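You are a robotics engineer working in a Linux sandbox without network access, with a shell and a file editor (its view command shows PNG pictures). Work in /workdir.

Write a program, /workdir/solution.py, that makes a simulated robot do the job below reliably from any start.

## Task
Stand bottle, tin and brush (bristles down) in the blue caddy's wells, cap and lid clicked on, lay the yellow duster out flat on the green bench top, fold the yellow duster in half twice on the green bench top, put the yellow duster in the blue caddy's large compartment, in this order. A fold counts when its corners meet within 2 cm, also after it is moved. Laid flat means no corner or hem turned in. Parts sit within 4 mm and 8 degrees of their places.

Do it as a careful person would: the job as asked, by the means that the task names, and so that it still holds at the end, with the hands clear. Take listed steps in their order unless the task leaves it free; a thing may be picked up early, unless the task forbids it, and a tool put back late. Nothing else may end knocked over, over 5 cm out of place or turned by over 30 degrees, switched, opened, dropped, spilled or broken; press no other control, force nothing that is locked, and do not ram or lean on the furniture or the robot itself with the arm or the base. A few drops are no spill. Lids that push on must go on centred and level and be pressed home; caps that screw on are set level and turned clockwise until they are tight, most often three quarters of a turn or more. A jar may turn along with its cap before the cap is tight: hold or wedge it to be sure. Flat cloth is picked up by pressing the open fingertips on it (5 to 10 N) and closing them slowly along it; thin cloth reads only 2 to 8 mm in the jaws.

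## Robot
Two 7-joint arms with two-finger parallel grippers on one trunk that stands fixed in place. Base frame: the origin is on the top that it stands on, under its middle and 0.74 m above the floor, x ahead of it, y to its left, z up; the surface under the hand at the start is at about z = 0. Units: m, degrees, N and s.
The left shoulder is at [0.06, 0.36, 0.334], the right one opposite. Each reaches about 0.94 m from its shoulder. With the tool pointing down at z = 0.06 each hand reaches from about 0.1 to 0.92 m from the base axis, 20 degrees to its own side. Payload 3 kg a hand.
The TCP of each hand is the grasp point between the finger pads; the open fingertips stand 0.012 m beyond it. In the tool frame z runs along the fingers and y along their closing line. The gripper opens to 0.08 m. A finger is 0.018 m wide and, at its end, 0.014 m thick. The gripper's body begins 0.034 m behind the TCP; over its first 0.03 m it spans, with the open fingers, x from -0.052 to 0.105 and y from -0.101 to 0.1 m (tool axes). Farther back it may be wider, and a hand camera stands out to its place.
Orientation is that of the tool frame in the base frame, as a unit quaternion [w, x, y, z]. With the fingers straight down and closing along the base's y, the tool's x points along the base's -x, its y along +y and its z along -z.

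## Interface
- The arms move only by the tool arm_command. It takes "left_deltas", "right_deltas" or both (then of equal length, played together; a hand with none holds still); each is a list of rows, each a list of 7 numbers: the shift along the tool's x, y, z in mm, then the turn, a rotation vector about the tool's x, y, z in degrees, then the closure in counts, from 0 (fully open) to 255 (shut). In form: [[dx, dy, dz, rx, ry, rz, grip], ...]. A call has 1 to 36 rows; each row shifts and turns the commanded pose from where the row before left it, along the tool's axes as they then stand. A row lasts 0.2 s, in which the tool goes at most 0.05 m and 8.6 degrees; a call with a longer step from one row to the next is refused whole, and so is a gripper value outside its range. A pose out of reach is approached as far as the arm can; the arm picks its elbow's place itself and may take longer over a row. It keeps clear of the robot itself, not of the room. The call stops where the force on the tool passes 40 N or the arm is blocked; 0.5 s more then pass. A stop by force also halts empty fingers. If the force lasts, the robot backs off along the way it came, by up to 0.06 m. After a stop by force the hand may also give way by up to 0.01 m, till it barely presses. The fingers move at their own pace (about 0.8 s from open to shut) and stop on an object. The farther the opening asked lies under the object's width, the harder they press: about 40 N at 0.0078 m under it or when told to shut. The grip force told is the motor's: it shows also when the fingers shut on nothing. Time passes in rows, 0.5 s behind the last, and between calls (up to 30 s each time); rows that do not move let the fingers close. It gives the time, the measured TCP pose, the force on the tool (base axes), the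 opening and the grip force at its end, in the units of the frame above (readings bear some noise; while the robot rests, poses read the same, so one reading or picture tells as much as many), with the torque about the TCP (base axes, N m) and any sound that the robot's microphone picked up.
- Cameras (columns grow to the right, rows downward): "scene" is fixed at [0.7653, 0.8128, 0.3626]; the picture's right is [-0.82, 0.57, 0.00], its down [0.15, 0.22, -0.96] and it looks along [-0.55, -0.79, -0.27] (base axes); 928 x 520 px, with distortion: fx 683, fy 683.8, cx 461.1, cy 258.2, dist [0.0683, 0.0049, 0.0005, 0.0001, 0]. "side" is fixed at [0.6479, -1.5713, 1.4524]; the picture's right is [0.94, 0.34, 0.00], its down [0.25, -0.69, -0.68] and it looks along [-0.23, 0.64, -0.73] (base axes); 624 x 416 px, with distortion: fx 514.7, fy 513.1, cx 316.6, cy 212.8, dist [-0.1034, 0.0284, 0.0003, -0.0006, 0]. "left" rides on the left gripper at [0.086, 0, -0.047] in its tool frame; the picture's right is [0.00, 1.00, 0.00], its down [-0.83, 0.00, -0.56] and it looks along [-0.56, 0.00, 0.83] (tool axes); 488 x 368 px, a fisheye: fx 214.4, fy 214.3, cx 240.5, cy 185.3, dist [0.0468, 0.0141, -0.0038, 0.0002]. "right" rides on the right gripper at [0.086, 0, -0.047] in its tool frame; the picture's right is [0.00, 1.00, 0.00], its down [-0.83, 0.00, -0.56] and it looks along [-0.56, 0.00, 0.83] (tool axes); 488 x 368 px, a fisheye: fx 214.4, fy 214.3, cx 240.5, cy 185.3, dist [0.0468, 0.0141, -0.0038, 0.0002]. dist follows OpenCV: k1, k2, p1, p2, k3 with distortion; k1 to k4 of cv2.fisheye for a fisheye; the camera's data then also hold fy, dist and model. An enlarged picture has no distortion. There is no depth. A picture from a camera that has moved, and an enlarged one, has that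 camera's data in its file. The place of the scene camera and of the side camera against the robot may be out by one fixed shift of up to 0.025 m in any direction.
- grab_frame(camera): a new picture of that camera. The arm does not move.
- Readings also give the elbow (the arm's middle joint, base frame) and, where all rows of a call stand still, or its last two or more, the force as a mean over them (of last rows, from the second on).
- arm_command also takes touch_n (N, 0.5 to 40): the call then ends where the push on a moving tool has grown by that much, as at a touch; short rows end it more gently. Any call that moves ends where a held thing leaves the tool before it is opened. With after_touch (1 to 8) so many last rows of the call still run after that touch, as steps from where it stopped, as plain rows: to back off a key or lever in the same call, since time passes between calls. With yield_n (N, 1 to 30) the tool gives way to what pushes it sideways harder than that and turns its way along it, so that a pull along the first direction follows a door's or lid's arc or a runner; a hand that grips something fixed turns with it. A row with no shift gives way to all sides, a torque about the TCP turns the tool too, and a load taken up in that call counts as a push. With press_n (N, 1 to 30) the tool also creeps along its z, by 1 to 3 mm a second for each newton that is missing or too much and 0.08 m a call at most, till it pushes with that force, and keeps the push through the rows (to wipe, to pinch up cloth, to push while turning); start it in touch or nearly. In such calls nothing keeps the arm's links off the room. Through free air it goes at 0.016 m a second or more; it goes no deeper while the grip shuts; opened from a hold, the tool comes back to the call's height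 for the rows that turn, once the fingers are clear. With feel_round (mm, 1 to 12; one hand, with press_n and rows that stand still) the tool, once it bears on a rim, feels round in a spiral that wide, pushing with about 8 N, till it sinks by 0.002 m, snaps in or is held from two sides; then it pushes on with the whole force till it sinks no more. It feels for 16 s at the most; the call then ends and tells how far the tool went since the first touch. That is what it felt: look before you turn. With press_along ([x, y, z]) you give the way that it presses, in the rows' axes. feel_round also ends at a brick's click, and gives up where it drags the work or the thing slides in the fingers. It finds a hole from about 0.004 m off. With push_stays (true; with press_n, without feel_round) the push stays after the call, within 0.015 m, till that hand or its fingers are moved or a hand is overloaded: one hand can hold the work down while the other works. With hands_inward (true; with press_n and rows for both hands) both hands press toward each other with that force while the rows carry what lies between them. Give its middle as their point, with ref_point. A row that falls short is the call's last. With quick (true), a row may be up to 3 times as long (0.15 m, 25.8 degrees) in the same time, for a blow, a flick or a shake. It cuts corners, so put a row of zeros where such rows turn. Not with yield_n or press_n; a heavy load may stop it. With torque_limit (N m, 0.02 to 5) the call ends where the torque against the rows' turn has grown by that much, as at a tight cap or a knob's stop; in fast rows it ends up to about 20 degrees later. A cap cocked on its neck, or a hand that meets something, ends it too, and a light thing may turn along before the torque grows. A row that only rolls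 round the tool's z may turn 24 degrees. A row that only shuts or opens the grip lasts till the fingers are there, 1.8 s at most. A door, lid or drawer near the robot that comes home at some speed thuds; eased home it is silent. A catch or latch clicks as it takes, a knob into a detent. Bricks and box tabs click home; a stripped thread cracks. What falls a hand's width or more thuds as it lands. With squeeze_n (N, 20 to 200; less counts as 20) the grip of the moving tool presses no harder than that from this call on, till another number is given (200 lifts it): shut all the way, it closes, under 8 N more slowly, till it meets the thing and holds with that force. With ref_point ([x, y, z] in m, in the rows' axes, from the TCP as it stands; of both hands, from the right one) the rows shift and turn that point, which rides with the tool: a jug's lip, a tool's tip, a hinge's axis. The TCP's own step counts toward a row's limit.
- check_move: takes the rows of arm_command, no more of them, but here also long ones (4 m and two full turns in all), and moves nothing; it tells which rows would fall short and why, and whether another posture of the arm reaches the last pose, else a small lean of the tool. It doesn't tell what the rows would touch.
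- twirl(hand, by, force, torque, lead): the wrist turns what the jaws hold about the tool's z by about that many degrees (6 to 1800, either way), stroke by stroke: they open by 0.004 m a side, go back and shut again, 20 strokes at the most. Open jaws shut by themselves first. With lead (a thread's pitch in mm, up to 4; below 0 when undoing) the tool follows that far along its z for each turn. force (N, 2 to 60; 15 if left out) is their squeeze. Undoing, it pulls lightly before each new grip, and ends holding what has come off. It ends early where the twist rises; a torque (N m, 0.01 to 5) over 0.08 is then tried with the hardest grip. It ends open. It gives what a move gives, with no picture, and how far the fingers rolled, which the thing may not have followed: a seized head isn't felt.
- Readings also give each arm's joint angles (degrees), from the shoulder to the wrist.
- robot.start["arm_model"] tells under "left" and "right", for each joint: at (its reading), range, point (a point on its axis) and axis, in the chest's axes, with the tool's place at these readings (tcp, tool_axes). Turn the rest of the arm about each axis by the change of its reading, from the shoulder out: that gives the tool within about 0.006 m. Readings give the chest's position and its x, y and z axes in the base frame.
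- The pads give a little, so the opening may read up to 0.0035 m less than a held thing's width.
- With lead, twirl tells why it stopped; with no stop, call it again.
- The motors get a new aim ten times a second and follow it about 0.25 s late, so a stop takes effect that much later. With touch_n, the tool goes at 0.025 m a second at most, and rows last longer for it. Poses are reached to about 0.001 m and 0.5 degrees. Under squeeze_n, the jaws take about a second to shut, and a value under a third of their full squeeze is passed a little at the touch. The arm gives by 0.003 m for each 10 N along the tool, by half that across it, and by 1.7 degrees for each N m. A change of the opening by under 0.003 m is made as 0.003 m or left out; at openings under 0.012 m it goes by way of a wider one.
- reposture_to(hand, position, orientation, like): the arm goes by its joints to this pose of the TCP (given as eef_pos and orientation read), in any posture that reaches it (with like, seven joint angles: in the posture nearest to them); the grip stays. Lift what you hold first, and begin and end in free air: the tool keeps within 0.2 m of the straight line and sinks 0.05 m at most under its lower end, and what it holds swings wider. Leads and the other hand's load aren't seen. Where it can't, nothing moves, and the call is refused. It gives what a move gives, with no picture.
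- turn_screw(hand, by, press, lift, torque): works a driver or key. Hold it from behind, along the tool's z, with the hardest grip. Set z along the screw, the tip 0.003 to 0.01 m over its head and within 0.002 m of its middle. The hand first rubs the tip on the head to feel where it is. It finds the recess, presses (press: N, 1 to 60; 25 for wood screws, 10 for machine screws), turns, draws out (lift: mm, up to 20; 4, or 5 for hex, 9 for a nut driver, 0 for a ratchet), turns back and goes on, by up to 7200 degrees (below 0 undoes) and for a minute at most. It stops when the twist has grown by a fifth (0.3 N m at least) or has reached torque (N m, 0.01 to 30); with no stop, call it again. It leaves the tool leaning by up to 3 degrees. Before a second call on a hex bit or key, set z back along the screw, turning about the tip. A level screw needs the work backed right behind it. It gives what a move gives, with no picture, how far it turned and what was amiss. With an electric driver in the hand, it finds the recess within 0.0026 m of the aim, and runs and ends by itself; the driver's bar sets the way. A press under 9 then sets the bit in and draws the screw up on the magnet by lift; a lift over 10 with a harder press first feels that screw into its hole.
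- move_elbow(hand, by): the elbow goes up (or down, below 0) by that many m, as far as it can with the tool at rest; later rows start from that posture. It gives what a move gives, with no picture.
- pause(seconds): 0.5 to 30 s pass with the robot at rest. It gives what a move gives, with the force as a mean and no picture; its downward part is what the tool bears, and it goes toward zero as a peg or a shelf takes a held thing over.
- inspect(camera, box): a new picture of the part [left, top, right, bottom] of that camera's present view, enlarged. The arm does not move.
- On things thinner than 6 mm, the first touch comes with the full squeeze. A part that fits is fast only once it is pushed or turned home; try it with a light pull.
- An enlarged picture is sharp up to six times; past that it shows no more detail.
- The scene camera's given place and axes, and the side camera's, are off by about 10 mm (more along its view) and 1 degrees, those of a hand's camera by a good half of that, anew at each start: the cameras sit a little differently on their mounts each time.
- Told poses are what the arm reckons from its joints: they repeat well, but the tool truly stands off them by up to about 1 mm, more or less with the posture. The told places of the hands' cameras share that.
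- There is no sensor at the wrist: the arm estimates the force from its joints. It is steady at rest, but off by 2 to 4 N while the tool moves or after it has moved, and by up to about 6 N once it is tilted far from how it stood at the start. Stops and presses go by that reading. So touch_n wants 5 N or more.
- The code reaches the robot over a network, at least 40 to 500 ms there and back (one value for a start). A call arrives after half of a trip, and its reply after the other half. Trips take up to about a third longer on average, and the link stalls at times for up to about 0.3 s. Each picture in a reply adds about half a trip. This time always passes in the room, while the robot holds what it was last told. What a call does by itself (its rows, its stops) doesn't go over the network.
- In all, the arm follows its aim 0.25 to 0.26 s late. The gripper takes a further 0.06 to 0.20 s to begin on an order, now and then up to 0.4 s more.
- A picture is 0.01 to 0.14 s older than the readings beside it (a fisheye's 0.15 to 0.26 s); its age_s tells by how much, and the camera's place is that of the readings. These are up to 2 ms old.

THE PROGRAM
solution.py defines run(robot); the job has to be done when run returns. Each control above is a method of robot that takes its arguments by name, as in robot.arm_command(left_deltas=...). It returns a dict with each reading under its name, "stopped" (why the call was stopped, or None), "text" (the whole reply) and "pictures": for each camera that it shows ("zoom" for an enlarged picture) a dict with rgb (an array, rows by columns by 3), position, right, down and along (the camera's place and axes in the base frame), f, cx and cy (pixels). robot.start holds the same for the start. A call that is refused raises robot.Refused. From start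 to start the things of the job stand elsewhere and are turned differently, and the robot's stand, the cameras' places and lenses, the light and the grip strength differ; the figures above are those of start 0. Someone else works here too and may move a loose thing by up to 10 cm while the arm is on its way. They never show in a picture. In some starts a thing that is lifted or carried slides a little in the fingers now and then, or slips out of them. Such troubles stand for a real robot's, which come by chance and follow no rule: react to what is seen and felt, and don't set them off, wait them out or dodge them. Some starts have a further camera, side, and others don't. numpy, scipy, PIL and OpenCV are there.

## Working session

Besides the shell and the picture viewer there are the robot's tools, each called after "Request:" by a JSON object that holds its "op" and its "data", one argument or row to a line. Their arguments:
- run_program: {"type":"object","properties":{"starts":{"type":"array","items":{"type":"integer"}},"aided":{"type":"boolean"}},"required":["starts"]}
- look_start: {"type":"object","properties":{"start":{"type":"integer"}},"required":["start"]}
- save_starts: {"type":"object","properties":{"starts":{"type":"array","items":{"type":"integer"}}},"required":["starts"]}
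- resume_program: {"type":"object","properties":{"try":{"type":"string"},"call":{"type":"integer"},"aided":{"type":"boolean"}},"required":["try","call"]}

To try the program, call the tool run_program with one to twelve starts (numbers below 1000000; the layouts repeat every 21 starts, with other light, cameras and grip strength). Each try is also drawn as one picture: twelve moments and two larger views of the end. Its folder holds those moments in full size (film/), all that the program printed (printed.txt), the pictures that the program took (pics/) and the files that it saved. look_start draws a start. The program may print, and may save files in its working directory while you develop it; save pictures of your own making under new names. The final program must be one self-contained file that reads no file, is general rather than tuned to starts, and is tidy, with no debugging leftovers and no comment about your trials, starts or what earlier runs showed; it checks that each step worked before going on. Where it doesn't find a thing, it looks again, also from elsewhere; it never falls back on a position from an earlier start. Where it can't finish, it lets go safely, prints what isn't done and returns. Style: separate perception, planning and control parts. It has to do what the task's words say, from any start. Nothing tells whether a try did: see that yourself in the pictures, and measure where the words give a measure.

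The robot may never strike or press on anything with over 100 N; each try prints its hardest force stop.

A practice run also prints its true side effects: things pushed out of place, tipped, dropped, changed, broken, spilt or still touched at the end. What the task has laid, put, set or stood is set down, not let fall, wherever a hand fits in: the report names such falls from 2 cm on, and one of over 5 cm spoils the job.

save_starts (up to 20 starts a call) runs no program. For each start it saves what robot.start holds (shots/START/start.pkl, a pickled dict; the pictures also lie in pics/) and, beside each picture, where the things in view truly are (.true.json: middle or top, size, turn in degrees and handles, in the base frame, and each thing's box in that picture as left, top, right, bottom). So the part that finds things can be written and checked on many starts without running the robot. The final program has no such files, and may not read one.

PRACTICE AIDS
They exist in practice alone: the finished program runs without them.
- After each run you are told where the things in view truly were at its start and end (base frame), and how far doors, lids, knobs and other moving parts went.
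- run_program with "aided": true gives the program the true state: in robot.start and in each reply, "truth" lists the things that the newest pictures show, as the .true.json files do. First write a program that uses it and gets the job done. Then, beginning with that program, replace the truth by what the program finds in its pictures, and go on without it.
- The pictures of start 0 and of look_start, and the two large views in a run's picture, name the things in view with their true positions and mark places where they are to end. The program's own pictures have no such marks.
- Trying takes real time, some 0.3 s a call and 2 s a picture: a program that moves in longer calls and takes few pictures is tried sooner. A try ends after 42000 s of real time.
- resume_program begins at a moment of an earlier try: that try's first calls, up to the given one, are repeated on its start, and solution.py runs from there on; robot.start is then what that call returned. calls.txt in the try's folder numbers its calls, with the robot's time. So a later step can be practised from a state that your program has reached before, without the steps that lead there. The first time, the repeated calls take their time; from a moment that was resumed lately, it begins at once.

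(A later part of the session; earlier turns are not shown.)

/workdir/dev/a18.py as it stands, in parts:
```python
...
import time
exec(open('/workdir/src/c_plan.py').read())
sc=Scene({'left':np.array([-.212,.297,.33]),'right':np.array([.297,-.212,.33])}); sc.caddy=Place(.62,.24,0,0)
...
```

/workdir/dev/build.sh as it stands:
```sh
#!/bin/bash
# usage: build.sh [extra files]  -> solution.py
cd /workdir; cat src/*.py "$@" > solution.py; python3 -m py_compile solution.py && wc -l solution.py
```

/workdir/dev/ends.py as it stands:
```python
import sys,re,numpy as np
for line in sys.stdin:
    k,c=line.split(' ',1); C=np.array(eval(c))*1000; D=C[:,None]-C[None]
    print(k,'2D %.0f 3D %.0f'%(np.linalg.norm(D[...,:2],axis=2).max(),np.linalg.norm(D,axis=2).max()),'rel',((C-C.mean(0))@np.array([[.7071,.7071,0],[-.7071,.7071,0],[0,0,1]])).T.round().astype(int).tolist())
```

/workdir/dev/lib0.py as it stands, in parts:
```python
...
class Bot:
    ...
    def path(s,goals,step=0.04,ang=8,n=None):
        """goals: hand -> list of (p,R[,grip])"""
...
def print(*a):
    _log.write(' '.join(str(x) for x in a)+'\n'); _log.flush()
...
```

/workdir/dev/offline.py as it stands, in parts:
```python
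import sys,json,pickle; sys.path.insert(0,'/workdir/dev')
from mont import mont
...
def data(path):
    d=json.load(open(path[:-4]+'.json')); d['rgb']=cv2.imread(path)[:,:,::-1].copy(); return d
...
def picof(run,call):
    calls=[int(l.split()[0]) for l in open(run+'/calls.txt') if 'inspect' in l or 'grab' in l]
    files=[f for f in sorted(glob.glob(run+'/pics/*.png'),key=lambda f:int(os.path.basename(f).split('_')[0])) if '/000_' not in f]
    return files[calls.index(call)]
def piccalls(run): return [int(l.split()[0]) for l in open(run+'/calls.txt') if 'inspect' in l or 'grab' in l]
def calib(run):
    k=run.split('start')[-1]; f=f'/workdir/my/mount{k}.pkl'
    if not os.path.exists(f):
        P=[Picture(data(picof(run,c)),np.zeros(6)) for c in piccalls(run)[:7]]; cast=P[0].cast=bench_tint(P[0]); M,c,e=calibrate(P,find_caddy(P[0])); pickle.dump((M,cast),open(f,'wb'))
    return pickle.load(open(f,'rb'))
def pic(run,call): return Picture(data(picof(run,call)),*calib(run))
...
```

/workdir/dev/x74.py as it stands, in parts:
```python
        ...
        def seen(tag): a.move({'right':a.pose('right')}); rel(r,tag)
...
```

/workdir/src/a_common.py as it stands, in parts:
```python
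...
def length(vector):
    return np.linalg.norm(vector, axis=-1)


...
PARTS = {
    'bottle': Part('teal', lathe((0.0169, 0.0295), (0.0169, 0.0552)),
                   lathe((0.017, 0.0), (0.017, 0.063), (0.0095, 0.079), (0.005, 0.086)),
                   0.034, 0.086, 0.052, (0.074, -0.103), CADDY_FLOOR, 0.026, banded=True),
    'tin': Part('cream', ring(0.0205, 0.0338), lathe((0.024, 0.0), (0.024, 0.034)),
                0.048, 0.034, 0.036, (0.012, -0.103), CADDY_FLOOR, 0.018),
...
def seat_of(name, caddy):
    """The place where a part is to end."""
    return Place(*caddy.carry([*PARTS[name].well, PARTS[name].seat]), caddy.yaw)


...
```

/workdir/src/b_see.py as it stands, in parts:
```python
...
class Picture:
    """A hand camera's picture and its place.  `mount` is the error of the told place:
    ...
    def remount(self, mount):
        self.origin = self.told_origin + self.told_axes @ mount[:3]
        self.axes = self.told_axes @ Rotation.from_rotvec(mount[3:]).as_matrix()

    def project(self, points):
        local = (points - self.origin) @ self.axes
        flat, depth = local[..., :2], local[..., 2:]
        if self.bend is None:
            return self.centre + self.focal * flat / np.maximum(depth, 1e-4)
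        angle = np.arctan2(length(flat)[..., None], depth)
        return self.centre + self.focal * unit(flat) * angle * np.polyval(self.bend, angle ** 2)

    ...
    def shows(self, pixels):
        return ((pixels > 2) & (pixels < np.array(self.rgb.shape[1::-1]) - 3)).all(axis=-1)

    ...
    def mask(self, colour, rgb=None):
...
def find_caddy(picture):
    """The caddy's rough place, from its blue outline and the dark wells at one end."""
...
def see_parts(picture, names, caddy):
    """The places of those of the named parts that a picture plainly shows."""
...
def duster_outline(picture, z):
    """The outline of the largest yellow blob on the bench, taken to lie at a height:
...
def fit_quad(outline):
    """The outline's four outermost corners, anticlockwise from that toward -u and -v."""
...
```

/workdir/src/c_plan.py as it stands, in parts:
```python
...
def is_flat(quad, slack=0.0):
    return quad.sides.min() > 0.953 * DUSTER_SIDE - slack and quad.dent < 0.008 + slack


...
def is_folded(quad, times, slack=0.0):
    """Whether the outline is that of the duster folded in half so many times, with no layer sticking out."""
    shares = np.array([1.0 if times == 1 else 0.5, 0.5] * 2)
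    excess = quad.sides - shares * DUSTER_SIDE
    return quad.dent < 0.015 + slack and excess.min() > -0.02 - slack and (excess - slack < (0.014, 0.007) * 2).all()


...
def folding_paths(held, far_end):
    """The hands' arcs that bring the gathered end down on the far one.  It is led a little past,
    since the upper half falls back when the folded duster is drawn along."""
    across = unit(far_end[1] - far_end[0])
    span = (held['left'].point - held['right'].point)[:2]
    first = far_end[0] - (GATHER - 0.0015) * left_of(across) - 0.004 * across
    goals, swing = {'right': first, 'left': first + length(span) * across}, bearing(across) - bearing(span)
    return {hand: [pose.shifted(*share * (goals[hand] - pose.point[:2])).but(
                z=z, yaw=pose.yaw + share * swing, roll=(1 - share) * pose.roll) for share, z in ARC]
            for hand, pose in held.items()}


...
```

Request:
{"op": "run_program", "data": {
  "starts": [73,74,75,76,77,78,79,80,81,82,83,84]
}}

```text
start 73: the program ran to its end; ended at 368 s after 301 calls; force stops 1, the hardest at 40 N; side effects: none; picture: runs/111_start73/film.png
truly, at the start (base frame, m): spray bottle middle [0.02, 0.147, 0.051], turned 135.0 degrees; polish tin middle [0.105, 0.183, 0.025], turned 135.0 degrees; grille brush middle [0.208, 0.286, 0.025], turned 135.0 degrees; teal cap middle [0.078, 0.104, 0.02], turned 135.0 degrees; red lid middle [0.161, 0.239, 0.014], turned 135.0 degrees; yellow duster middle [0.354, -0.015, 0.019], its own corners [[0.332, -0.123, 0.001], [0.287, -0.022, 0.001], [0.302, -0.011, 0.013], [0.46, -0.025, 0.001]], 25% lying open; green bench top top [0.247, -0.177, 0.0], turned 135.0 degrees; blue caddy's large compartment top [0.636, -0.24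, 0.004], turned 135.0 degrees; blue caddy middle [0.608, -0.269, 0.013], turned 135.0 degrees
truly, at the end (base frame, m): spray bottle middle [0.597, -0.4, 0.047], turned 134.0 degrees; polish tin middle [0.552, -0.356, 0.021], turned 9.0 degrees; grille brush middle [0.5, -0.303, 0.021], turned -44.0 degrees; teal cap middle [0.597, -0.4, 0.084], turned 146.0 degrees; red lid middle [0.552, -0.356, 0.037], turned 3.0 degrees; yellow duster middle [0.644, -0.256, 0.008], its own corners [[0.553, -0.238, 0.014], [0.549, -0.23, 0.019], [0.544, -0.232, 0.008], [0.548, -0.236, 0.006]], 27% lying open; green bench top top [0.247, -0.177, 0.0], turned 135.0 degrees; blue caddy's large compartment top [0.645, -0.246, 0.004], turned 135.0 degrees; blue caddy middle [0.617, -0.274, 0.013], turned 135.0 degrees; care kit board middle [0.126, 0.204, 0.004], turned 135.0 degrees

start 74: the program ran to its end; ended at 318 s after 210 calls; force stops 0; side effects: none; picture: runs/111_start74/film.png
truly, at the start (base frame, m): spray bottle middle [0.005, 0.155, 0.051], turned 130.0 degrees; polish tin middle [0.092, 0.183, 0.025], turned 130.0 degrees; grille brush middle [0.204, 0.278, 0.025], turned 130.0 degrees; teal cap middle [0.058, 0.108, 0.02], turned 130.0 degrees; red lid middle [0.153, 0.235, 0.014], turned 130.0 degrees; yellow duster middle [0.354, -0.015, 0.019], its own corners [[0.332, -0.123, 0.001], [0.287, -0.022, 0.001], [0.302, -0.011, 0.013], [0.46, -0.025, 0.001]], 25% lying open; green bench top top [0.247, -0.177, 0.0], turned 135.0 degrees; blue caddy's large compartment top [0.636, -0.24, 0.004], turned 135.0 degrees; blue caddy middle [0.608, -0.269, 0.013], turned 135.0 degrees
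truly, at the end (base frame, m): spray bottle middle [0.59, -0.39, 0.047], turned 130.0 degrees; polish tin middle [0.547, -0.347, 0.021], turned -1.0 degrees; grille brush middle [0.494, -0.294, 0.021], turned -45.0 degrees; teal cap middle [0.59, -0.39, 0.084], turned 125.0 degrees; red lid middle [0.547, -0.347, 0.037], turned -85.0 degrees; yellow duster middle [0.637, -0.246, 0.008], its own corners [[0.544, -0.229, 0.015], [0.536, -0.223, 0.012], [0.538, -0.222, 0.008], [0.542, -0.224, 0.006]], 27% lying open; green bench top top [0.247, -0.177, 0.0], turned 135.0 degrees; blue caddy's large compartment top [0.638, -0.237, 0.004], turned 135.0 degrees; blue caddy middle [0.61, -0.266, 0.013], turned 135.0 degrees; care kit board middle [0.115, 0.203, 0.004], turned 130.0 degrees

start 75: the program ran to its end; ended at 384 s after 203 calls; force stops 0; side effects: none; picture: runs/111_start75/film.png
truly, at the start (base frame, m): spray bottle middle [0.048, 0.15, 0.051], turned 135.0 degrees; polish tin middle [0.132, 0.185, 0.025], turned 135.0 degrees; grille brush middle [0.235, 0.289, 0.025], turned 135.0 degrees; teal cap middle [0.105, 0.107, 0.02], turned 135.0 degrees; red lid middle [0.189, 0.242, 0.014], turned 135.0 degrees; yellow duster middle [0.354, -0.015, 0.019], its own corners [[0.332, -0.123, 0.001], [0.287, -0.022, 0.001], [0.302, -0.011, 0.013], [0.46, -0.025, 0.001]], 25% lying open; green bench top top [0.247, -0.177, 0.0], turned 135.0 degrees; blue caddy's large compartment top [0.636, -0.24, 0.004], turned 135.0 degrees; blue caddy middle [0.608, -0.269, 0.013], turned 135.0 degrees
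truly, at the end (base frame, m): spray bottle middle [0.589, -0.395, 0.047], turned 135.0 degrees; polish tin middle [0.544, -0.352, 0.021], turned 9.0 degrees; grille brush middle [0.492, -0.298, 0.021], turned 136.0 degrees; teal cap middle [0.589, -0.395, 0.084], turned 138.0 degrees; red lid middle [0.544, -0.352, 0.037], turned 14.0 degrees; yellow duster middle [0.638, -0.245, 0.008], its own corners [[0.547, -0.232, 0.012], [0.54, -0.218, 0.014], [0.54, -0.216, 0.008], [0.543, -0.216, 0.006]], 27% lying open; green bench top top [0.247, -0.177, 0.0], turned 135.0 degrees; blue caddy's large compartment top [0.637, -0.241, 0.004], turned 135.0 degrees; blue caddy middle [0.609, -0.269, 0.013], turned 135.0 degrees; care kit board middle [0.153, 0.207, 0.004], turned 135.0 degrees

start 76: the program ran to its end; ended at 355 s after 257 calls; force stops 0; side effects: none; picture: runs/111_start76/film.png
truly, at the start (base frame, m): spray bottle middle [0.029, 0.163, 0.051], turned 135.0 degrees; polish tin middle [0.113, 0.199, 0.025], turned 135.0 degrees; grille brush middle [0.216, 0.303, 0.025], turned 135.0 degrees; teal cap middle [0.086, 0.12, 0.02], turned 135.0 degrees; red lid middle [0.169, 0.256, 0.014], turned 135.0 degrees; yellow duster middle [0.354, -0.015, 0.019], its own corners [[0.332, -0.123, 0.001], [0.287, -0.022, 0.001], [0.302, -0.011, 0.013], [0.46, -0.025, 0.001]], 25% lying open; green bench top top [0.247, -0.177, 0.0], turned 135.0 degrees; blue caddy's large compartment top [0.636, -0.24, 0.004], turned 135.0 degrees; blue caddy middle [0.608, -0.269, 0.013], turned 135.0 degrees
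truly, at the end (base frame, m): spray bottle middle [0.587, -0.394, 0.047], turned 129.0 degrees; polish tin middle [0.544, -0.35, 0.021], turned -26.0 degrees; grille brush middle [0.491, -0.297, 0.021], turned 135.0 degrees; teal cap middle [0.587, -0.394, 0.084], turned 136.0 degrees; red lid middle [0.544, -0.35, 0.037], turned 11.0 degrees; yellow duster middle [0.636, -0.248, 0.008], its own corners [[0.543, -0.23, 0.013], [0.541, -0.221, 0.012], [0.539, -0.222, 0.008], [0.54, -0.224, 0.006]], 27% lying open; green bench top top [0.247, -0.177, 0.0], turned 135.0 degrees; blue caddy's large compartment top [0.636, -0.241, 0.004], turned 135.0 degrees; blue caddy middle [0.608, -0.269, 0.013], turned 135.0 degrees; care kit board middle [0.134, 0.221, 0.004], turned 135.0 degrees

start 77: the program ran to its end; ended at 297 s after 222 calls; force stops 0; side effects: none; picture: runs/111_start77/film.png
truly, at the start (base frame, m): spray bottle middle [0.011, 0.156, 0.051], turned 132.0 degrees; polish tin middle [0.097, 0.187, 0.025], turned 132.0 degrees; grille brush middle [0.207, 0.284, 0.025], turned 132.0 degrees; teal cap middle [0.065, 0.11, 0.02], turned 132.0 degrees; red lid middle [0.157, 0.24, 0.014], turned 132.0 degrees; yellow duster middle [0.354, -0.015, 0.019], its own corners [[0.332, -0.123, 0.001], [0.287, -0.022, 0.001], [0.302, -0.011, 0.013], [0.46, -0.025, 0.001]], 25% lying open; green bench top top [0.248, -0.177, 0.0], turned 135.0 degrees; blue caddy's large compartment top [0.636, -0.24, 0.004], turned 135.0 degrees; blue caddy middle [0.608, -0.269, 0.013], turned 135.0 degrees
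truly, at the end (base frame, m): spray bottle middle [0.586, -0.394, 0.047], turned 132.0 degrees; polish tin middle [0.541, -0.351, 0.021], turned 0.0 degrees; grille brush middle [0.489, -0.298, 0.021], turned -45.0 degrees; teal cap middle [0.586, -0.394, 0.084], turned 131.0 degrees; red lid middle [0.541, -0.351, 0.037], turned 7.0 degrees; yellow duster middle [0.635, -0.251, 0.008], its own corners [[0.542, -0.24, 0.017], [0.537, -0.234, 0.019], [0.534, -0.231, 0.007], [0.538, -0.234, 0.005]], 27% lying open; green bench top top [0.248, -0.177, 0.0], turned 135.0 degrees; blue caddy's large compartment top [0.635, -0.241, 0.004], turned 135.0 degrees; blue caddy middle [0.606, -0.269, 0.013], turned 135.0 degrees; care kit board middle [0.12, 0.207, 0.004], turned 132.0 degrees

start 78: the program ran to its end; ended at 441 s after 219 calls; force stops 0; side effects: none; picture: runs/111_start78/film.png
truly, at the start (base frame, m): spray bottle middle [0.037, 0.163, 0.051], turned 131.0 degrees; polish tin middle [0.124, 0.192, 0.025], turned 131.0 degrees; grille brush middle [0.234, 0.289, 0.025], turned 131.0 degrees; teal cap middle [0.092, 0.116, 0.02], turned 131.0 degrees; red lid middle [0.184, 0.245, 0.014], turned 131.0 degrees; yellow duster middle [0.354, -0.015, 0.019], its own corners [[0.332, -0.123, 0.001], [0.287, -0.022, 0.001], [0.302, -0.011, 0.013], [0.46, -0.025, 0.001]], 25% lying open; green bench top top [0.248, -0.177, 0.0], turned 135.0 degrees; blue caddy's large compartment top [0.636, -0.24, 0.004], turned 135.0 degrees; blue caddy middle [0.608, -0.269, 0.013], turned 135.0 degrees
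truly, at the end (base frame, m): spray bottle middle [0.59, -0.393, 0.047], turned 131.0 degrees; polish tin middle [0.545, -0.35, 0.021], turned 4.0 degrees; grille brush middle [0.494, -0.299, 0.021], turned -45.0 degrees; teal cap middle [0.59, -0.393, 0.084], turned 131.0 degrees; red lid middle [0.545, -0.35, 0.037], turned 8.0 degrees; yellow duster middle [0.635, -0.247, 0.008], its own corners [[0.543, -0.225, 0.018], [0.539, -0.22, 0.017], [0.539, -0.217, 0.008], [0.541, -0.219, 0.006]], 26% lying open; green bench top top [0.248, -0.177, 0.0], turned 135.0 degrees; blue caddy's large compartment top [0.638, -0.24, 0.004], turned 135.0 degrees; blue caddy middle [0.61, -0.268, 0.013], turned 135.0 degrees; care kit board middle [0.147, 0.212, 0.004], turned 131.0 degrees

start 79: the program ran to its end; ended at 329 s after 203 calls; force stops 0; side effects: none; picture: runs/111_start79/film.png
truly, at the start (base frame, m): spray bottle middle [0.029, 0.181, 0.051], turned 127.0 degrees; polish tin middle [0.118, 0.205, 0.025], turned 127.0 degrees; grille brush middle [0.235, 0.292, 0.025], turned 127.0 degrees; teal cap middle [0.08, 0.131, 0.02], turned 127.0 degrees; red lid middle [0.182, 0.253, 0.014], turned 127.0 degrees; yellow duster middle [0.354, -0.015, 0.019], its own corners [[0.332, -0.123, 0.001], [0.287, -0.022, 0.001], [0.302, -0.011, 0.013], [0.46, -0.025, 0.001]], 25% lying open; green bench top top [0.247, -0.177, 0.0], turned 135.0 degrees; blue caddy's large compartment top [0.636, -0.24, 0.004], turned 135.0 degrees; blue caddy middle [0.608, -0.269, 0.013], turned 135.0 degrees
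truly, at the end (base frame, m): spray bottle middle [0.589, -0.394, 0.047], turned 126.0 degrees; polish tin middle [0.544, -0.349, 0.021], turned -2.0 degrees; grille brush middle [0.491, -0.297, 0.021], turned -45.0 degrees; teal cap middle [0.589, -0.394, 0.084], turned 127.0 degrees; red lid middle [0.544, -0.349, 0.037], turned 4.0 degrees; yellow duster middle [0.637, -0.248, 0.008], its own corners [[0.544, -0.233, 0.018], [0.538, -0.227, 0.018], [0.54, -0.221, 0.008], [0.544, -0.222, 0.006]], 27% lying open; green bench top top [0.247, -0.177, 0.0], turned 135.0 degrees; blue caddy's large compartment top [0.637, -0.24, 0.004], turned 135.0 degrees; blue caddy middle [0.608, -0.269, 0.013], turned 135.0 degrees; care kit board middle [0.142, 0.223, 0.004], turned 127.0 degrees

start 80: the program ran to its end; ended at 319 s after 235 calls; force stops 0; side effects: none; picture: runs/111_start80/film.png
truly, at the start (base frame, m): spray bottle middle [0.04, 0.148, 0.051], turned 136.0 degrees; polish tin middle [0.124, 0.184, 0.025], turned 136.0 degrees; grille brush middle [0.226, 0.288, 0.025], turned 136.0 degrees; teal cap middle [0.097, 0.105, 0.02], turned 136.0 degrees; red lid middle [0.18, 0.241, 0.014], turned 136.0 degrees; yellow duster middle [0.354, -0.015, 0.019], its own corners [[0.332, -0.123, 0.001], [0.287, -0.022, 0.001], [0.302, -0.011, 0.013], [0.46, -0.025, 0.001]], 25% lying open; green bench top top [0.247, -0.177, 0.0], turned 135.0 degrees; blue caddy's large compartment top [0.636, -0.24, 0.004], turned 135.0 degrees; blue caddy middle [0.608, -0.269, 0.013], turned 135.0 degrees
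truly, at the end (base frame, m): spray bottle middle [0.588, -0.394, 0.047], turned 136.0 degrees; polish tin middle [0.544, -0.35, 0.021], turned -41.0 degrees; grille brush middle [0.493, -0.299, 0.021], turned -45.0 degrees; teal cap middle [0.588, -0.394, 0.084], turned 136.0 degrees; red lid middle [0.544, -0.35, 0.037], turned 21.0 degrees; yellow duster middle [0.639, -0.246, 0.008], its own corners [[0.55, -0.227, 0.023], [0.544, -0.214, 0.017], [0.543, -0.217, 0.009], [0.545, -0.218, 0.007]], 27% lying open; green bench top top [0.247, -0.177, 0.0], turned 135.0 degrees; blue caddy's large compartment top [0.637, -0.24, 0.004], turned 135.0 degrees; blue caddy middle [0.608, -0.269, 0.013], turned 135.0 degrees; care kit board middle [0.145, 0.205, 0.004], turned 136.0 degrees

start 81: the program ran to its end; ended at 306 s after 206 calls; force stops 0; side effects: none; picture: runs/111_start81/film.png
truly, at the start (base frame, m): spray bottle middle [0.033, 0.167, 0.051], turned 137.0 degrees; polish tin middle [0.116, 0.205, 0.025], turned 137.0 degrees; grille brush middle [0.217, 0.311, 0.025], turned 137.0 degrees; teal cap middle [0.091, 0.126, 0.02], turned 137.0 degrees; red lid middle [0.171, 0.263, 0.014], turned 137.0 degrees; yellow duster middle [0.354, -0.015, 0.019], its own corners [[0.332, -0.123, 0.001], [0.287, -0.022, 0.001], [0.302, -0.011, 0.013], [0.46, -0.025, 0.001]], 25% lying open; green bench top top [0.248, -0.177, 0.0], turned 135.0 degrees; blue caddy's large compartment top [0.636, -0.24, 0.004], turned 135.0 degrees; blue caddy middle [0.608, -0.269, 0.013], turned 135.0 degrees
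truly, at the end (base frame, m): spray bottle middle [0.589, -0.394, 0.047], turned 137.0 degrees; polish tin middle [0.544, -0.35, 0.021], turned 7.0 degrees; grille brush middle [0.492, -0.298, 0.021], turned -45.0 degrees; teal cap middle [0.589, -0.394, 0.084], turned 140.0 degrees; red lid middle [0.544, -0.35, 0.037], turned 14.0 degrees; yellow duster middle [0.636, -0.251, 0.008], its own corners [[0.546, -0.236, 0.016], [0.541, -0.228, 0.011], [0.537, -0.231, 0.008], [0.539, -0.232, 0.006]], 27% lying open; green bench top top [0.248, -0.177, 0.0], turned 135.0 degrees; blue caddy's large compartment top [0.637, -0.241, 0.004], turned 135.0 degrees; blue caddy middle [0.609, -0.269, 0.013], turned 135.0 degrees; care kit board middle [0.137, 0.227, 0.004], turned 137.0 degrees

start 82: the program ran to its end; ended at 366 s after 200 calls; force stops 0; side effects: none; picture: runs/111_start82/film.png
truly, at the start (base frame, m): spray bottle middle [0.026, 0.173, 0.051], turned 129.0 degrees; polish tin middle [0.115, 0.199, 0.025], turned 129.0 degrees; grille brush middle [0.228, 0.291, 0.025], turned 129.0 degrees; teal cap middle [0.079, 0.124, 0.02], turned 129.0 degrees; red lid middle [0.177, 0.25, 0.014], turned 129.0 degrees; yellow duster middle [0.354, -0.015, 0.019], its own corners [[0.332, -0.123, 0.001], [0.287, -0.022, 0.001], [0.302, -0.011, 0.013], [0.46, -0.025, 0.001]], 25% lying open; green bench top top [0.248, -0.177, 0.0], turned 135.0 degrees; blue caddy's large compartment top [0.636, -0.24, 0.004], turned 135.0 degrees; blue caddy middle [0.608, -0.269, 0.013], turned 135.0 degrees
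truly, at the end (base frame, m): spray bottle middle [0.59, -0.393, 0.047], turned 133.0 degrees; polish tin middle [0.546, -0.349, 0.021], turned 1.0 degrees; grille brush middle [0.493, -0.297, 0.021], turned -45.0 degrees; teal cap middle [0.59, -0.393, 0.084], turned 128.0 degrees; red lid middle [0.546, -0.349, 0.037], turned 7.0 degrees; yellow duster middle [0.637, -0.248, 0.008], its own corners [[0.547, -0.233, 0.012], [0.539, -0.223, 0.013], [0.537, -0.225, 0.008], [0.54, -0.229, 0.007]], 27% lying open; green bench top top [0.248, -0.177, 0.0], turned 135.0 degrees; blue caddy's large compartment top [0.638, -0.239, 0.004], turned 135.0 degrees; blue caddy middle [0.61, -0.267, 0.013], turned 135.0 degrees; care kit board middle [0.138, 0.218, 0.004], turned 129.0 degrees

start 83: the program ran to its end; ended at 277 s after 192 calls; force stops 0; side effects: none; picture: runs/111_start83/film.png
truly, at the start (base frame, m): spray bottle middle [0.026, 0.184, 0.051], turned 130.0 degrees; polish tin middle [0.113, 0.212, 0.025], turned 130.0 degrees; grille brush middle [0.225, 0.305, 0.025], turned 130.0 degrees; teal cap middle [0.079, 0.136, 0.02], turned 130.0 degrees; red lid middle [0.174, 0.263, 0.014], turned 130.0 degrees; yellow duster middle [0.354, -0.015, 0.019], its own corners [[0.332, -0.123, 0.001], [0.287, -0.022, 0.001], [0.302, -0.011, 0.013], [0.46, -0.025, 0.001]], 25% lying open; green bench top top [0.247, -0.177, 0.0], turned 135.0 degrees; blue caddy's large compartment top [0.636, -0.24, 0.004], turned 135.0 degrees; blue caddy middle [0.608, -0.269, 0.013], turned 135.0 degrees
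truly, at the end (base frame, m): spray bottle middle [0.586, -0.392, 0.047], turned 128.0 degrees; polish tin middle [0.544, -0.348, 0.021], turned 0.0 degrees; grille brush middle [0.491, -0.297, 0.021], turned -45.0 degrees; teal cap middle [0.586, -0.392, 0.084], turned 130.0 degrees; red lid middle [0.544, -0.348, 0.037], turned 5.0 degrees; yellow duster middle [0.641, -0.261, 0.008], its own corners [[0.553, -0.265, 0.02], [0.539, -0.253, 0.014], [0.538, -0.253, 0.008], [0.54, -0.255, 0.006]], 26% lying open; green bench top top [0.247, -0.177, 0.0], turned 135.0 degrees; blue caddy's large compartment top [0.636, -0.239, 0.004], turned 135.0 degrees; blue caddy middle [0.608, -0.268, 0.013], turned 135.0 degrees; care kit board middle [0.136, 0.231, 0.004], turned 130.0 degrees

start 84: the program ran to its end; ended at 399 s after 289 calls; force stops 1, the hardest at 41 N; side effects: none; picture: runs/111_start84/film.png
truly, at the start (base frame, m): spray bottle middle [0.041, 0.16, 0.051], turned 134.0 degrees; polish tin middle [0.127, 0.194, 0.025], turned 134.0 degrees; grille brush middle [0.231, 0.296, 0.025], turned 134.0 degrees; teal cap middle [0.098, 0.116, 0.02], turned 134.0 degrees; red lid middle [0.184, 0.25, 0.014], turned 134.0 degrees; yellow duster middle [0.354, -0.015, 0.019], its own corners [[0.332, -0.123, 0.001], [0.287, -0.022, 0.001], [0.302, -0.011, 0.013], [0.46, -0.025, 0.001]], 25% lying open; green bench top top [0.247, -0.177, 0.0], turned 135.0 degrees; blue caddy's large compartment top [0.636, -0.24, 0.004], turned 135.0 degrees; blue caddy middle [0.608, -0.269, 0.013], turned 135.0 degrees
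truly, at the end (base frame, m): spray bottle middle [0.589, -0.393, 0.047], turned 135.0 degrees; polish tin middle [0.544, -0.349, 0.021], turned 4.0 degrees; grille brush middle [0.493, -0.297, 0.021], turned -45.0 degrees; teal cap middle [0.589, -0.393, 0.084], turned 145.0 degrees; red lid middle [0.544, -0.349, 0.037], turned -17.0 degrees; yellow duster middle [0.635, -0.251, 0.008], its own corners [[0.541, -0.239, 0.015], [0.536, -0.228, 0.012], [0.535, -0.229, 0.009], [0.538, -0.231, 0.007]], 27% lying open; green bench top top [0.247, -0.177, 0.0], turned 135.0 degrees; blue caddy's large compartment top [0.637, -0.24, 0.004], turned 135.0 degrees; blue caddy middle [0.609, -0.268, 0.013], turned 135.0 degrees; care kit board middle [0.148, 0.215, 0.004], turned 134.0 degrees
```

```bash
cd /workdir && cmp solution.py my/clean_111.py && echo same && python3 dev/ends.py <<'E'
73 [[0.553, -0.238, 0.014], [0.549, -0.23, 0.019], [0.544, -0.232, 0.008], [0.548, -0.236, 0.006]]
74 [[0.544, -0.229, 0.015], [0.536, -0.223, 0.012], [0.538, -0.222, 0.008], [0.542, -0.224, 0.006]]
75 [[0.547, -0.232, 0.012], [0.54, -0.218, 0.014], [0.54, -0.216, 0.008], [0.543, -0.216, 0.006]]
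76 [[0.543, -0.23, 0.013], [0.541, -0.221, 0.012], [0.539, -0.222, 0.008], [0.54, -0.224, 0.006]]
77 [[0.542, -0.24, 0.017], [0.537, -0.234, 0.019], [0.534, -0.231, 0.007], [0.538, -0.234, 0.005]]
78 [[0.543, -0.225, 0.018], [0.539, -0.22, 0.017], [0.539, -0.217, 0.008], [0.541, -0.219, 0.006]]
79 [[0.544, -0.233, 0.018], [0.538, -0.227, 0.018], [0.54, -0.221, 0.008], [0.544, -0.222, 0.006]]
80 [[0.55, -0.227, 0.023], [0.544, -0.214, 0.017], [0.543, -0.217, 0.009], [0.545, -0.218, 0.007]]
81 [[0.546, -0.236, 0.016], [0.541, -0.228, 0.011], [0.537, -0.231, 0.008], [0.539, -0.232, 0.006]]
82 [[0.547, -0.233, 0.012], [0.539, -0.223, 0.013], [0.537, -0.225, 0.008], [0.54, -0.229, 0.007]]
83 [[0.553, -0.265, 0.02], [0.539, -0.253, 0.014], [0.538, -0.253, 0.008], [0.54, -0.255, 0.006]]
84 [[0.541, -0.239, 0.015], [0.536, -0.228, 0.012], [0.535, -0.229, 0.009], [0.538, -0.231, 0.007]]
E
for k in $(seq 73 84); do echo -n "$k printed: "; cat runs/111_start$k/printed.txt | head -2; echo; done; ls runs/111_start83 runs/111_start83/film; cat dev/mont.py
```

```text
same
73 2D 11 3D 14 rel [[6, -2, -5, 1], [0, 3, -2, -2], [2, 7, -4, -6]]
74 2D 10 3D 12 rel [[6, -4, -3, 1], [0, -2, 0, 2], [5, 2, -2, -4]]
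75 2D 17 3D 18 rel [[11, -4, -5, -3], [-5, 0, 1, 4], [2, 4, -2, -4]]
76 2D 9 3D 10 rel [[6, -2, -3, -1], [-2, 2, 0, 0], [3, 2, -2, -4]]
77 2D 12 3D 16 rel [[7, -1, -5, 0], [-1, 0, 0, 1], [5, 7, -5, -7]]
78 2D 9 3D 14 rel [[5, -1, -3, -1], [-2, -1, 1, 1], [6, 5, -4, -6]]
79 2D 13 3D 16 rel [[7, -2, -4, -1], [-3, -3, 2, 4], [6, 6, -4, -6]]
80 2D 14 3D 19 rel [[9, -5, -3, -1], [-2, 2, 0, 0], [9, 3, -5, -7]]
81 2D 10 3D 13 rel [[7, -2, -3, -1], [1, 3, -2, -1], [6, 1, -2, -4]]
82 2D 13 3D 13 rel [[8, -4, -4, 1], [1, 2, -1, -2], [2, 3, -2, -3]]
83 2D 19 3D 23 rel [[13, -5, -6, -3], [1, 0, -1, -1], [8, 2, -4, -6]]
84 2D 12 3D 13 rel [[8, -4, -4, 0], [-3, 2, 0, 1], [4, 1, -2, -4]]
73 printed: 
74 printed: 
75 printed: 
76 printed: 
77 printed: 
78 printed: 
79 printed: 
80 printed: 
81 printed: 
82 printed: 
83 printed: 
84 printed: 
runs/111_start83:
calls.txt
film
film.png
pics
printed.txt
solution.py

runs/111_start83/film:
00_0s.png
01_19s.png
02_43s.png
03_57s.png
04_82s.png
05_100s.png
06_121s.png
07_149s.png
08_182s.png
09_204s.png
10_247s.png
11_277s.png
import sys,cv2,numpy as np
def mont(files,out,h=480,cols=3,label=True):
    ims=[]
    for f in files:
        im=cv2.imread(f) if isinstance(f,str) else f
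        im=cv2.resize(im,(int(im.shape[1]*h/im.shape[0]),h),interpolation=cv2.INTER_AREA if im.shape[0]>h else cv2.INTER_CUBIC)
        if label and isinstance(f,str): cv2.putText(im,f.split('/')[-1][:-4],(3,14),0,0.5,(0,0,255),1)
        ims.append(im)
    rows=[np.hstack(ims[i:i+cols]) for i in range(0,len(ims),cols)]
    W=max(r.shape[1] for r in rows)
    cv2.imwrite(out,np.vstack([np.pad(r,((0,0),(0,W-r.shape[1]),(0,0))) for r in rows]))
if __name__=='__main__':
    mont(sys.argv[4:],sys.argv[1],int(sys.argv[2]),int(sys.argv[3]))
```

```bash
cd /workdir && cat > my/t8.py <<'E'
import sys; sys.path.insert(0,'/workdir/dev')
from offline import *
exec(open('/workdir/src/c_plan.py').read())
from multiprocessing import Pool
def f(k):
    run=f'/workdir/runs/111_start{k}'; calib(run)
    calls=[int(l.split()[0]) for l in open(run+'/calls.txt') if 'inspect' in l]
    seq=[]
    for c in calls[-22:]:
        q=pic(run,c)
        if q.mask('yellow').mean()<.1: continue
        o=duster_outline(q,.002)
        if o is None or not q.shows(q.project(np.insert(o,2,.002,axis=1))).all(): continue
        Q=fit_quad(o)
        seq.append((c,'F' if is_flat(Q) else '1' if is_folded(Q,1,.003) else '2' if is_folded(Q,2,.01) else 'x',(1000*Q.sides).round().astype(int).tolist(),round(1000*Q.dent)))
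    return k,seq
with Pool(6) as P: R=P.map(f,range(73,85))
pick={}
for k,seq in R:
    last=lambda t:[s for s in seq if s[1]==t][-1]
    print(k,''.join(s[1] for s in seq),'flat',last('F')[2:],'fold1',last('1')[2])
    pick[k]=[picof(f'/workdir/runs/111_start{k}',c) for c in (last('F')[0],last('1')[0],[s for s in seq if s[1]=='2'][-2][0],seq[-1][0])]
def lab(f,k):
    im=cv2.resize(cv2.imread(f),(260,260),interpolation=cv2.INTER_AREA); cv2.putText(im,str(k),(3,16),0,.6,(0,0,255),2); return im
for n,ks in enumerate((range(73,79),range(79,85))):
    cv2.imwrite(f'/workdir/my/fin{n}.png',np.vstack([np.hstack([lab(pick[k][i],k) for k in ks]) for i in range(4)]))
E
timeout 570 python3 my/t8.py 2>&1 | grep -v -i warn
```

```text
73 xxF122 flat ([290, 290, 286, 289], 4) fold1 [295, 144, 301, 146]
74 xxFF122 flat ([292, 287, 292, 290], 7) fold1 [297, 147, 302, 147]
75 xxFF122 flat ([291, 289, 292, 291], 6) fold1 [295, 147, 298, 146]
76 xxFF122 flat ([293, 291, 293, 292], 4) fold1 [297, 147, 300, 146]
77 xxF122 flat ([291, 288, 287, 290], 4) fold1 [296, 147, 298, 147]
78 xxFF1122 flat ([291, 290, 294, 290], 6) fold1 [297, 147, 296, 147]
79 xxxF122 flat ([292, 287, 286, 285], 7) fold1 [298, 140, 301, 146]
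80 xxFF122 flat ([292, 291, 294, 292], 5) fold1 [296, 147, 301, 148]
81 xxFF122 flat ([293, 289, 293, 291], 5) fold1 [294, 147, 302, 148]
82 xxFF122 flat ([294, 287, 292, 294], 6) fold1 [297, 145, 301, 147]
83 xxF122 flat ([291, 287, 288, 290], 5) fold1 [296, 146, 298, 147]
84 xxFF122 flat ([292, 290, 293, 291], 5) fold1 [297, 148, 300, 147]
```

View /workdir/my/fin0.png

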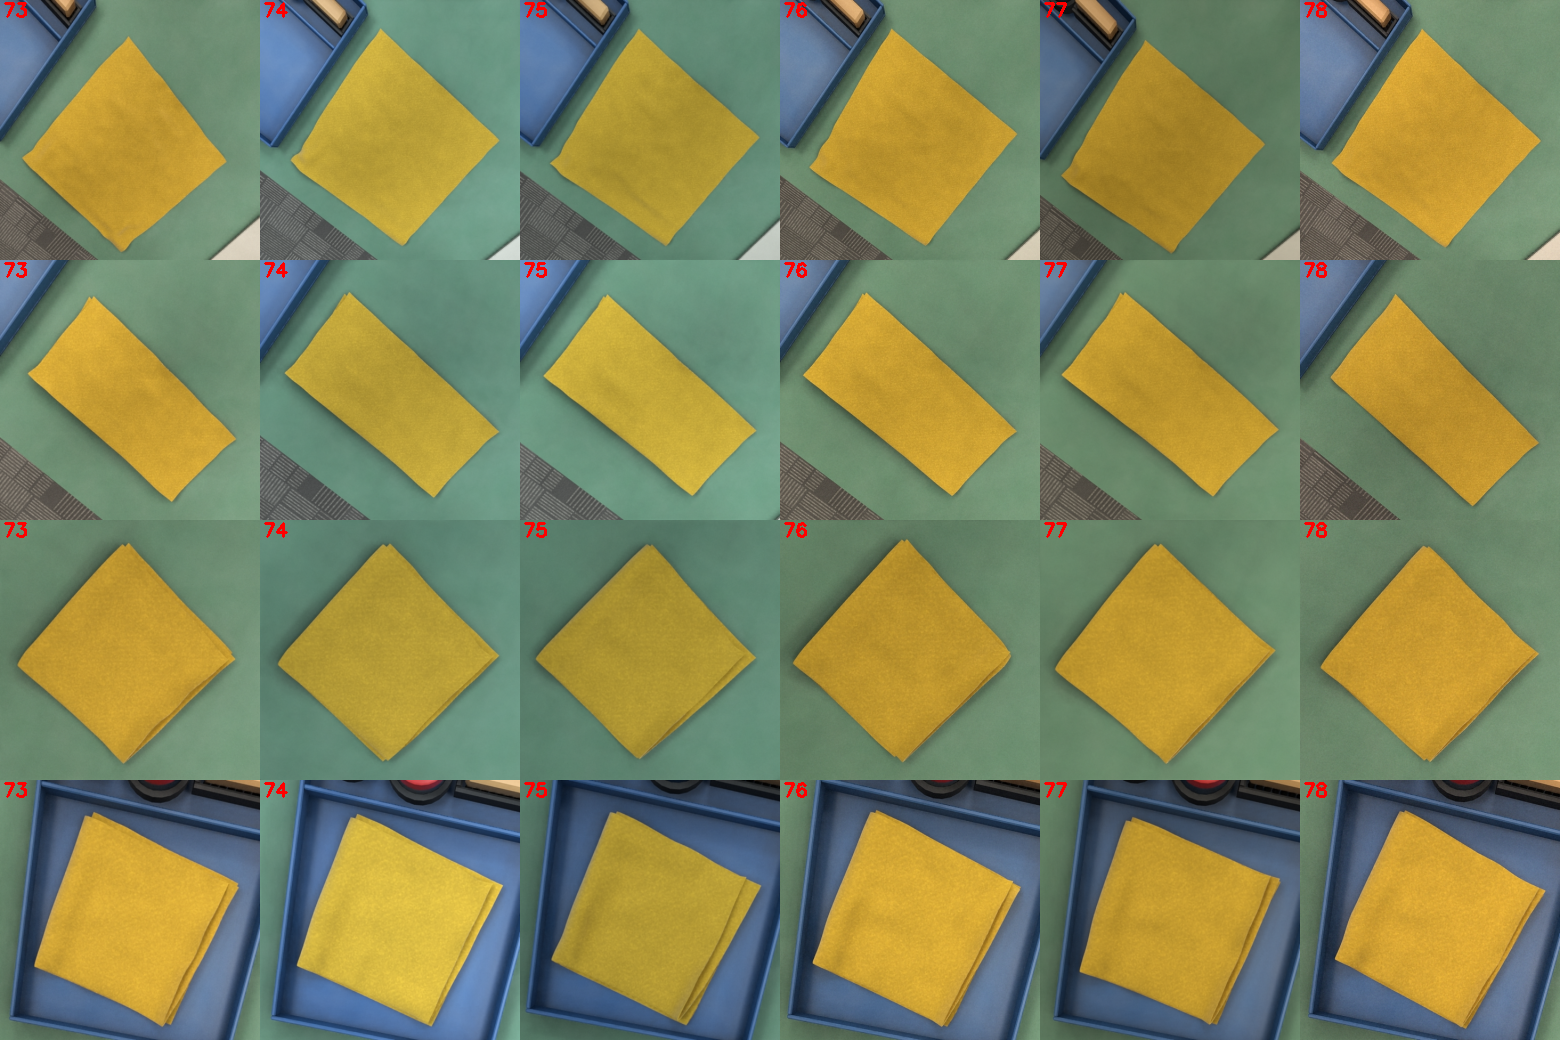

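View /workdir/my/fin1.png

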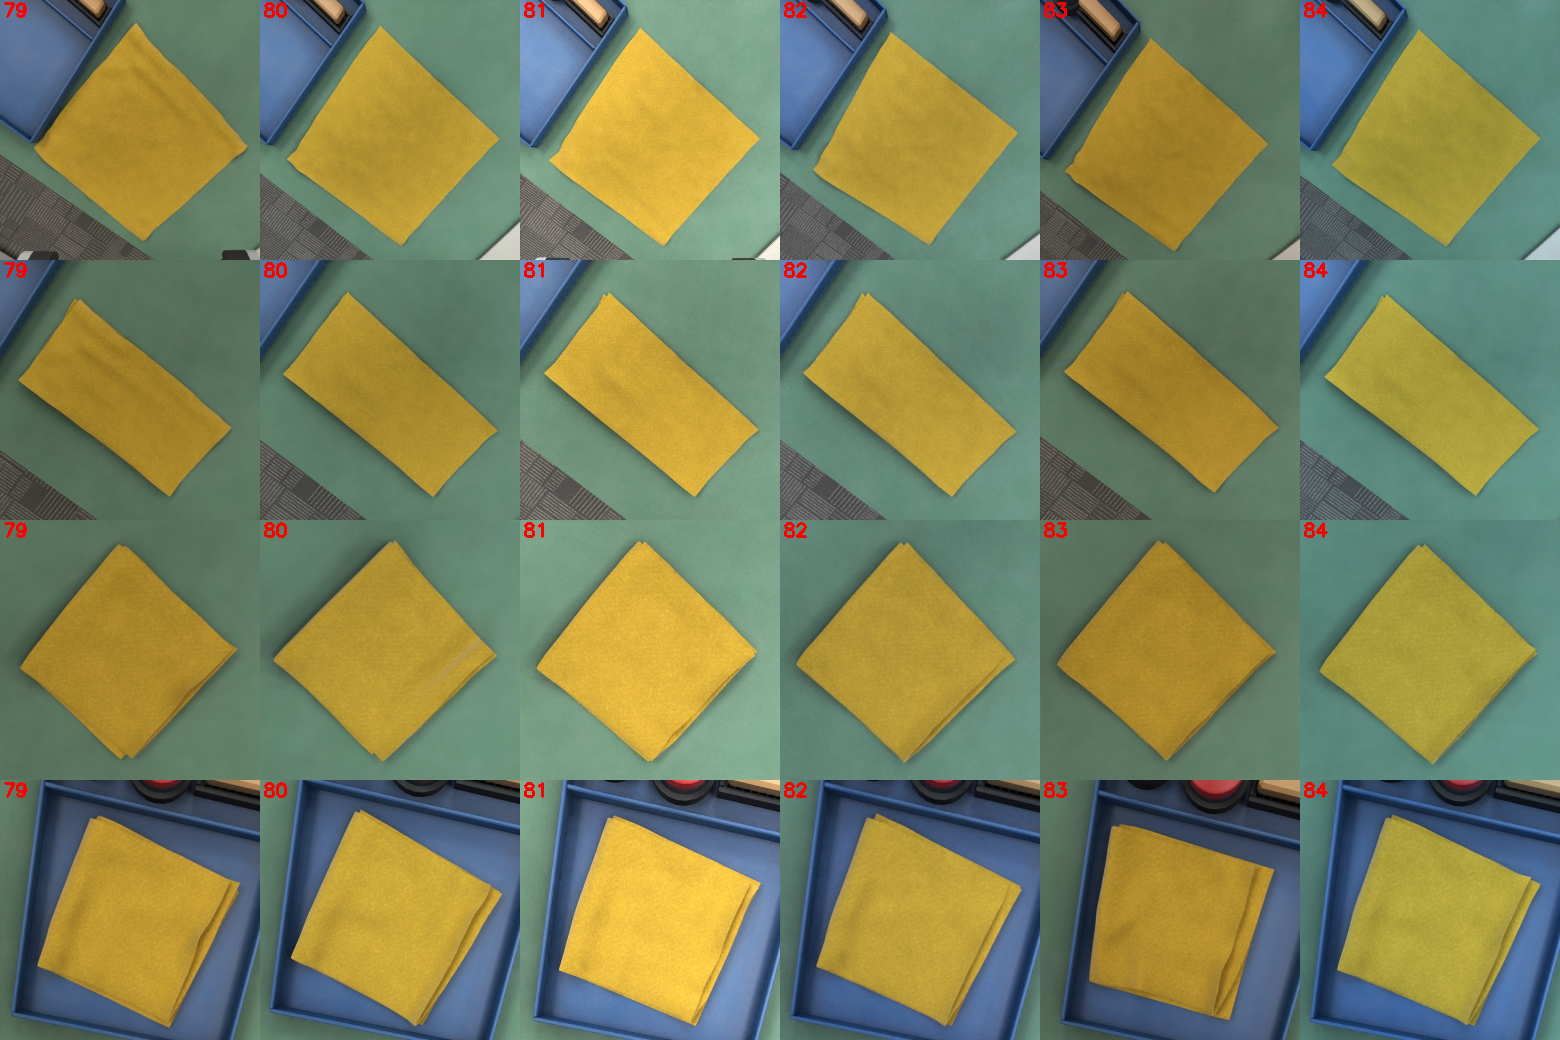

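```bash
cd /workdir; cat > my/t9.py <<'E'
import sys; sys.path.insert(0,'/workdir/dev')
from offline import *
from multiprocessing import Pool
def f(k):
    run=f'/workdir/runs/111_start{k}'
    M,cast=calib(run); P=[Picture(data(picof(run,c)),np.zeros(6)) for c in piccalls(run)[:1]][0]; P.cast=cast; P.remount(M); cad=find_caddy(P)
    out=[];seen=set()
    for c in [int(l.split()[0]) for l in open(run+'/calls.txt') if 'inspect' in l][3:]:
        q=pic(run,c)
        if q.mask('yellow').mean()>.12: continue
        for n,p in see_parts(q,list(PARTS),cad).items():
            if length(p.point-q.origin)>.33: continue
            if p.u>0.06 and length((p.point-seat_of(n,cad).point)[:2])>.02 or not p.upright:
                key=(n,round(p.u/.04),round(p.v/.04))
                if key not in seen: seen.add(key); out.append((c,n,round(float(p.u),2),round(float(p.v),2),'up' if p.upright else 'lying'))
    return k,out
with Pool(8) as P:
    for r in P.map(f,range(73,85)): print(r)
E
timeout 570 python3 my/t9.py 2>&1 | grep -v -i warn | cut -c1-300
```

```text
(73, [(136, 'brush', 0.58, -0.02, 'up'), (174, 'cap', 0.3, 0.1, 'lying'), (189, 'cap', 0.58, -0.02, 'up')])
(74, [])
(75, [])
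(76, [(93, 'tin', 0.52, 0.05, 'up')])
(77, [(107, 'cap', 0.11, 0.13, 'up')])
(78, [])
(79, [])
(80, [(74, 'tin', 0.37, 0.11, 'up')])
(81, [])
(82, [])
(83, [])
(84, [(181, 'lid', 0.64, -0.02, 'up')])
```

```bash
cd /workdir
python3 - <<'E'
import numpy as np
R=np.array([[[6,-2,-5,1],[0,3,-2,-2],[2,7,-4,-6]],[[6,-4,-3,1],[0,-2,0,2],[5,2,-2,-4]],[[11,-4,-5,-3],[-5,0,1,4],[2,4,-2,-4]],[[6,-2,-3,-1],[-2,2,0,0],[3,2,-2,-4]],[[7,-1,-5,0],[-1,0,0,1],[5,7,-5,-7]],[[5,-1,-3,-1],[-2,-1,1,1],[6,5,-4,-6]],[[7,-2,-4,-1],[-3,-3,2,4],[6,6,-4,-6]],[[9,-5,-3,-1],[-2,2,0,0],[9,3,-5,-7]],[[7,-2,-3,-1],[1,3,-2,-1],[6,1,-2,-4]],[[8,-4,-4,1],[1,2,-1,-2],[2,3,-2,-3]],[[13,-5,-6,-3],[1,0,-1,-1],[8,2,-4,-6]],[[8,-4,-4,0],[-3,2,0,1],[4,1,-2,-4]]],float)
for d in range(0,7):
    S=R.copy(); S[:,0,:2]-=d
    D=np.linalg.norm(S[...,None]-S[:,:,None],axis=1).max(axis=(1,2))
    print(d,D.round().astype(int),D.mean().round(1))
E
```

```text
0 [14 11 18 10 16 14 16 19 13 13 23 14] 15.0
1 [14 11 17 10 15 13 16 18 12 12 22 13] 14.5
2 [15 11 16  9 14 13 15 18 12 12 21 13] 14.1
3 [15 11 16  9 15 13 15 18 11 12 20 13] 14.0
4 [16 12 16  9 15 13 15 17 11 12 19 13] 13.9
5 [16 12 16  9 15 12 15 17 11 12 19 13] 14.0
6 [17 13 16  9 16 13 16 17 10 13 19 13] 14.3
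```

```bash
cd /workdir && sed -i 's/(GATHER - 0.0015) \* left_of(across)/(GATHER - 0.005) * left_of(across)/' src/c_plan.py && python3 - <<'E'
p='/workdir/src/b_see.py'; s=open(p).read().rstrip('\n')+'\n\n\n'; open(p,'w').write(s)
E
bash dev/build.sh && diff solution.py my/clean_111.py; cp solution.py my/clean_112.py
```

```text
1903 solution.py
700,701d699
< 
< 
1153c1151
<     first = far_end[0] - (GATHER - 0.005) * left_of(across) - 0.004 * across
---
>     first = far_end[0] - (GATHER - 0.0015) * left_of(across) - 0.004 * across
```

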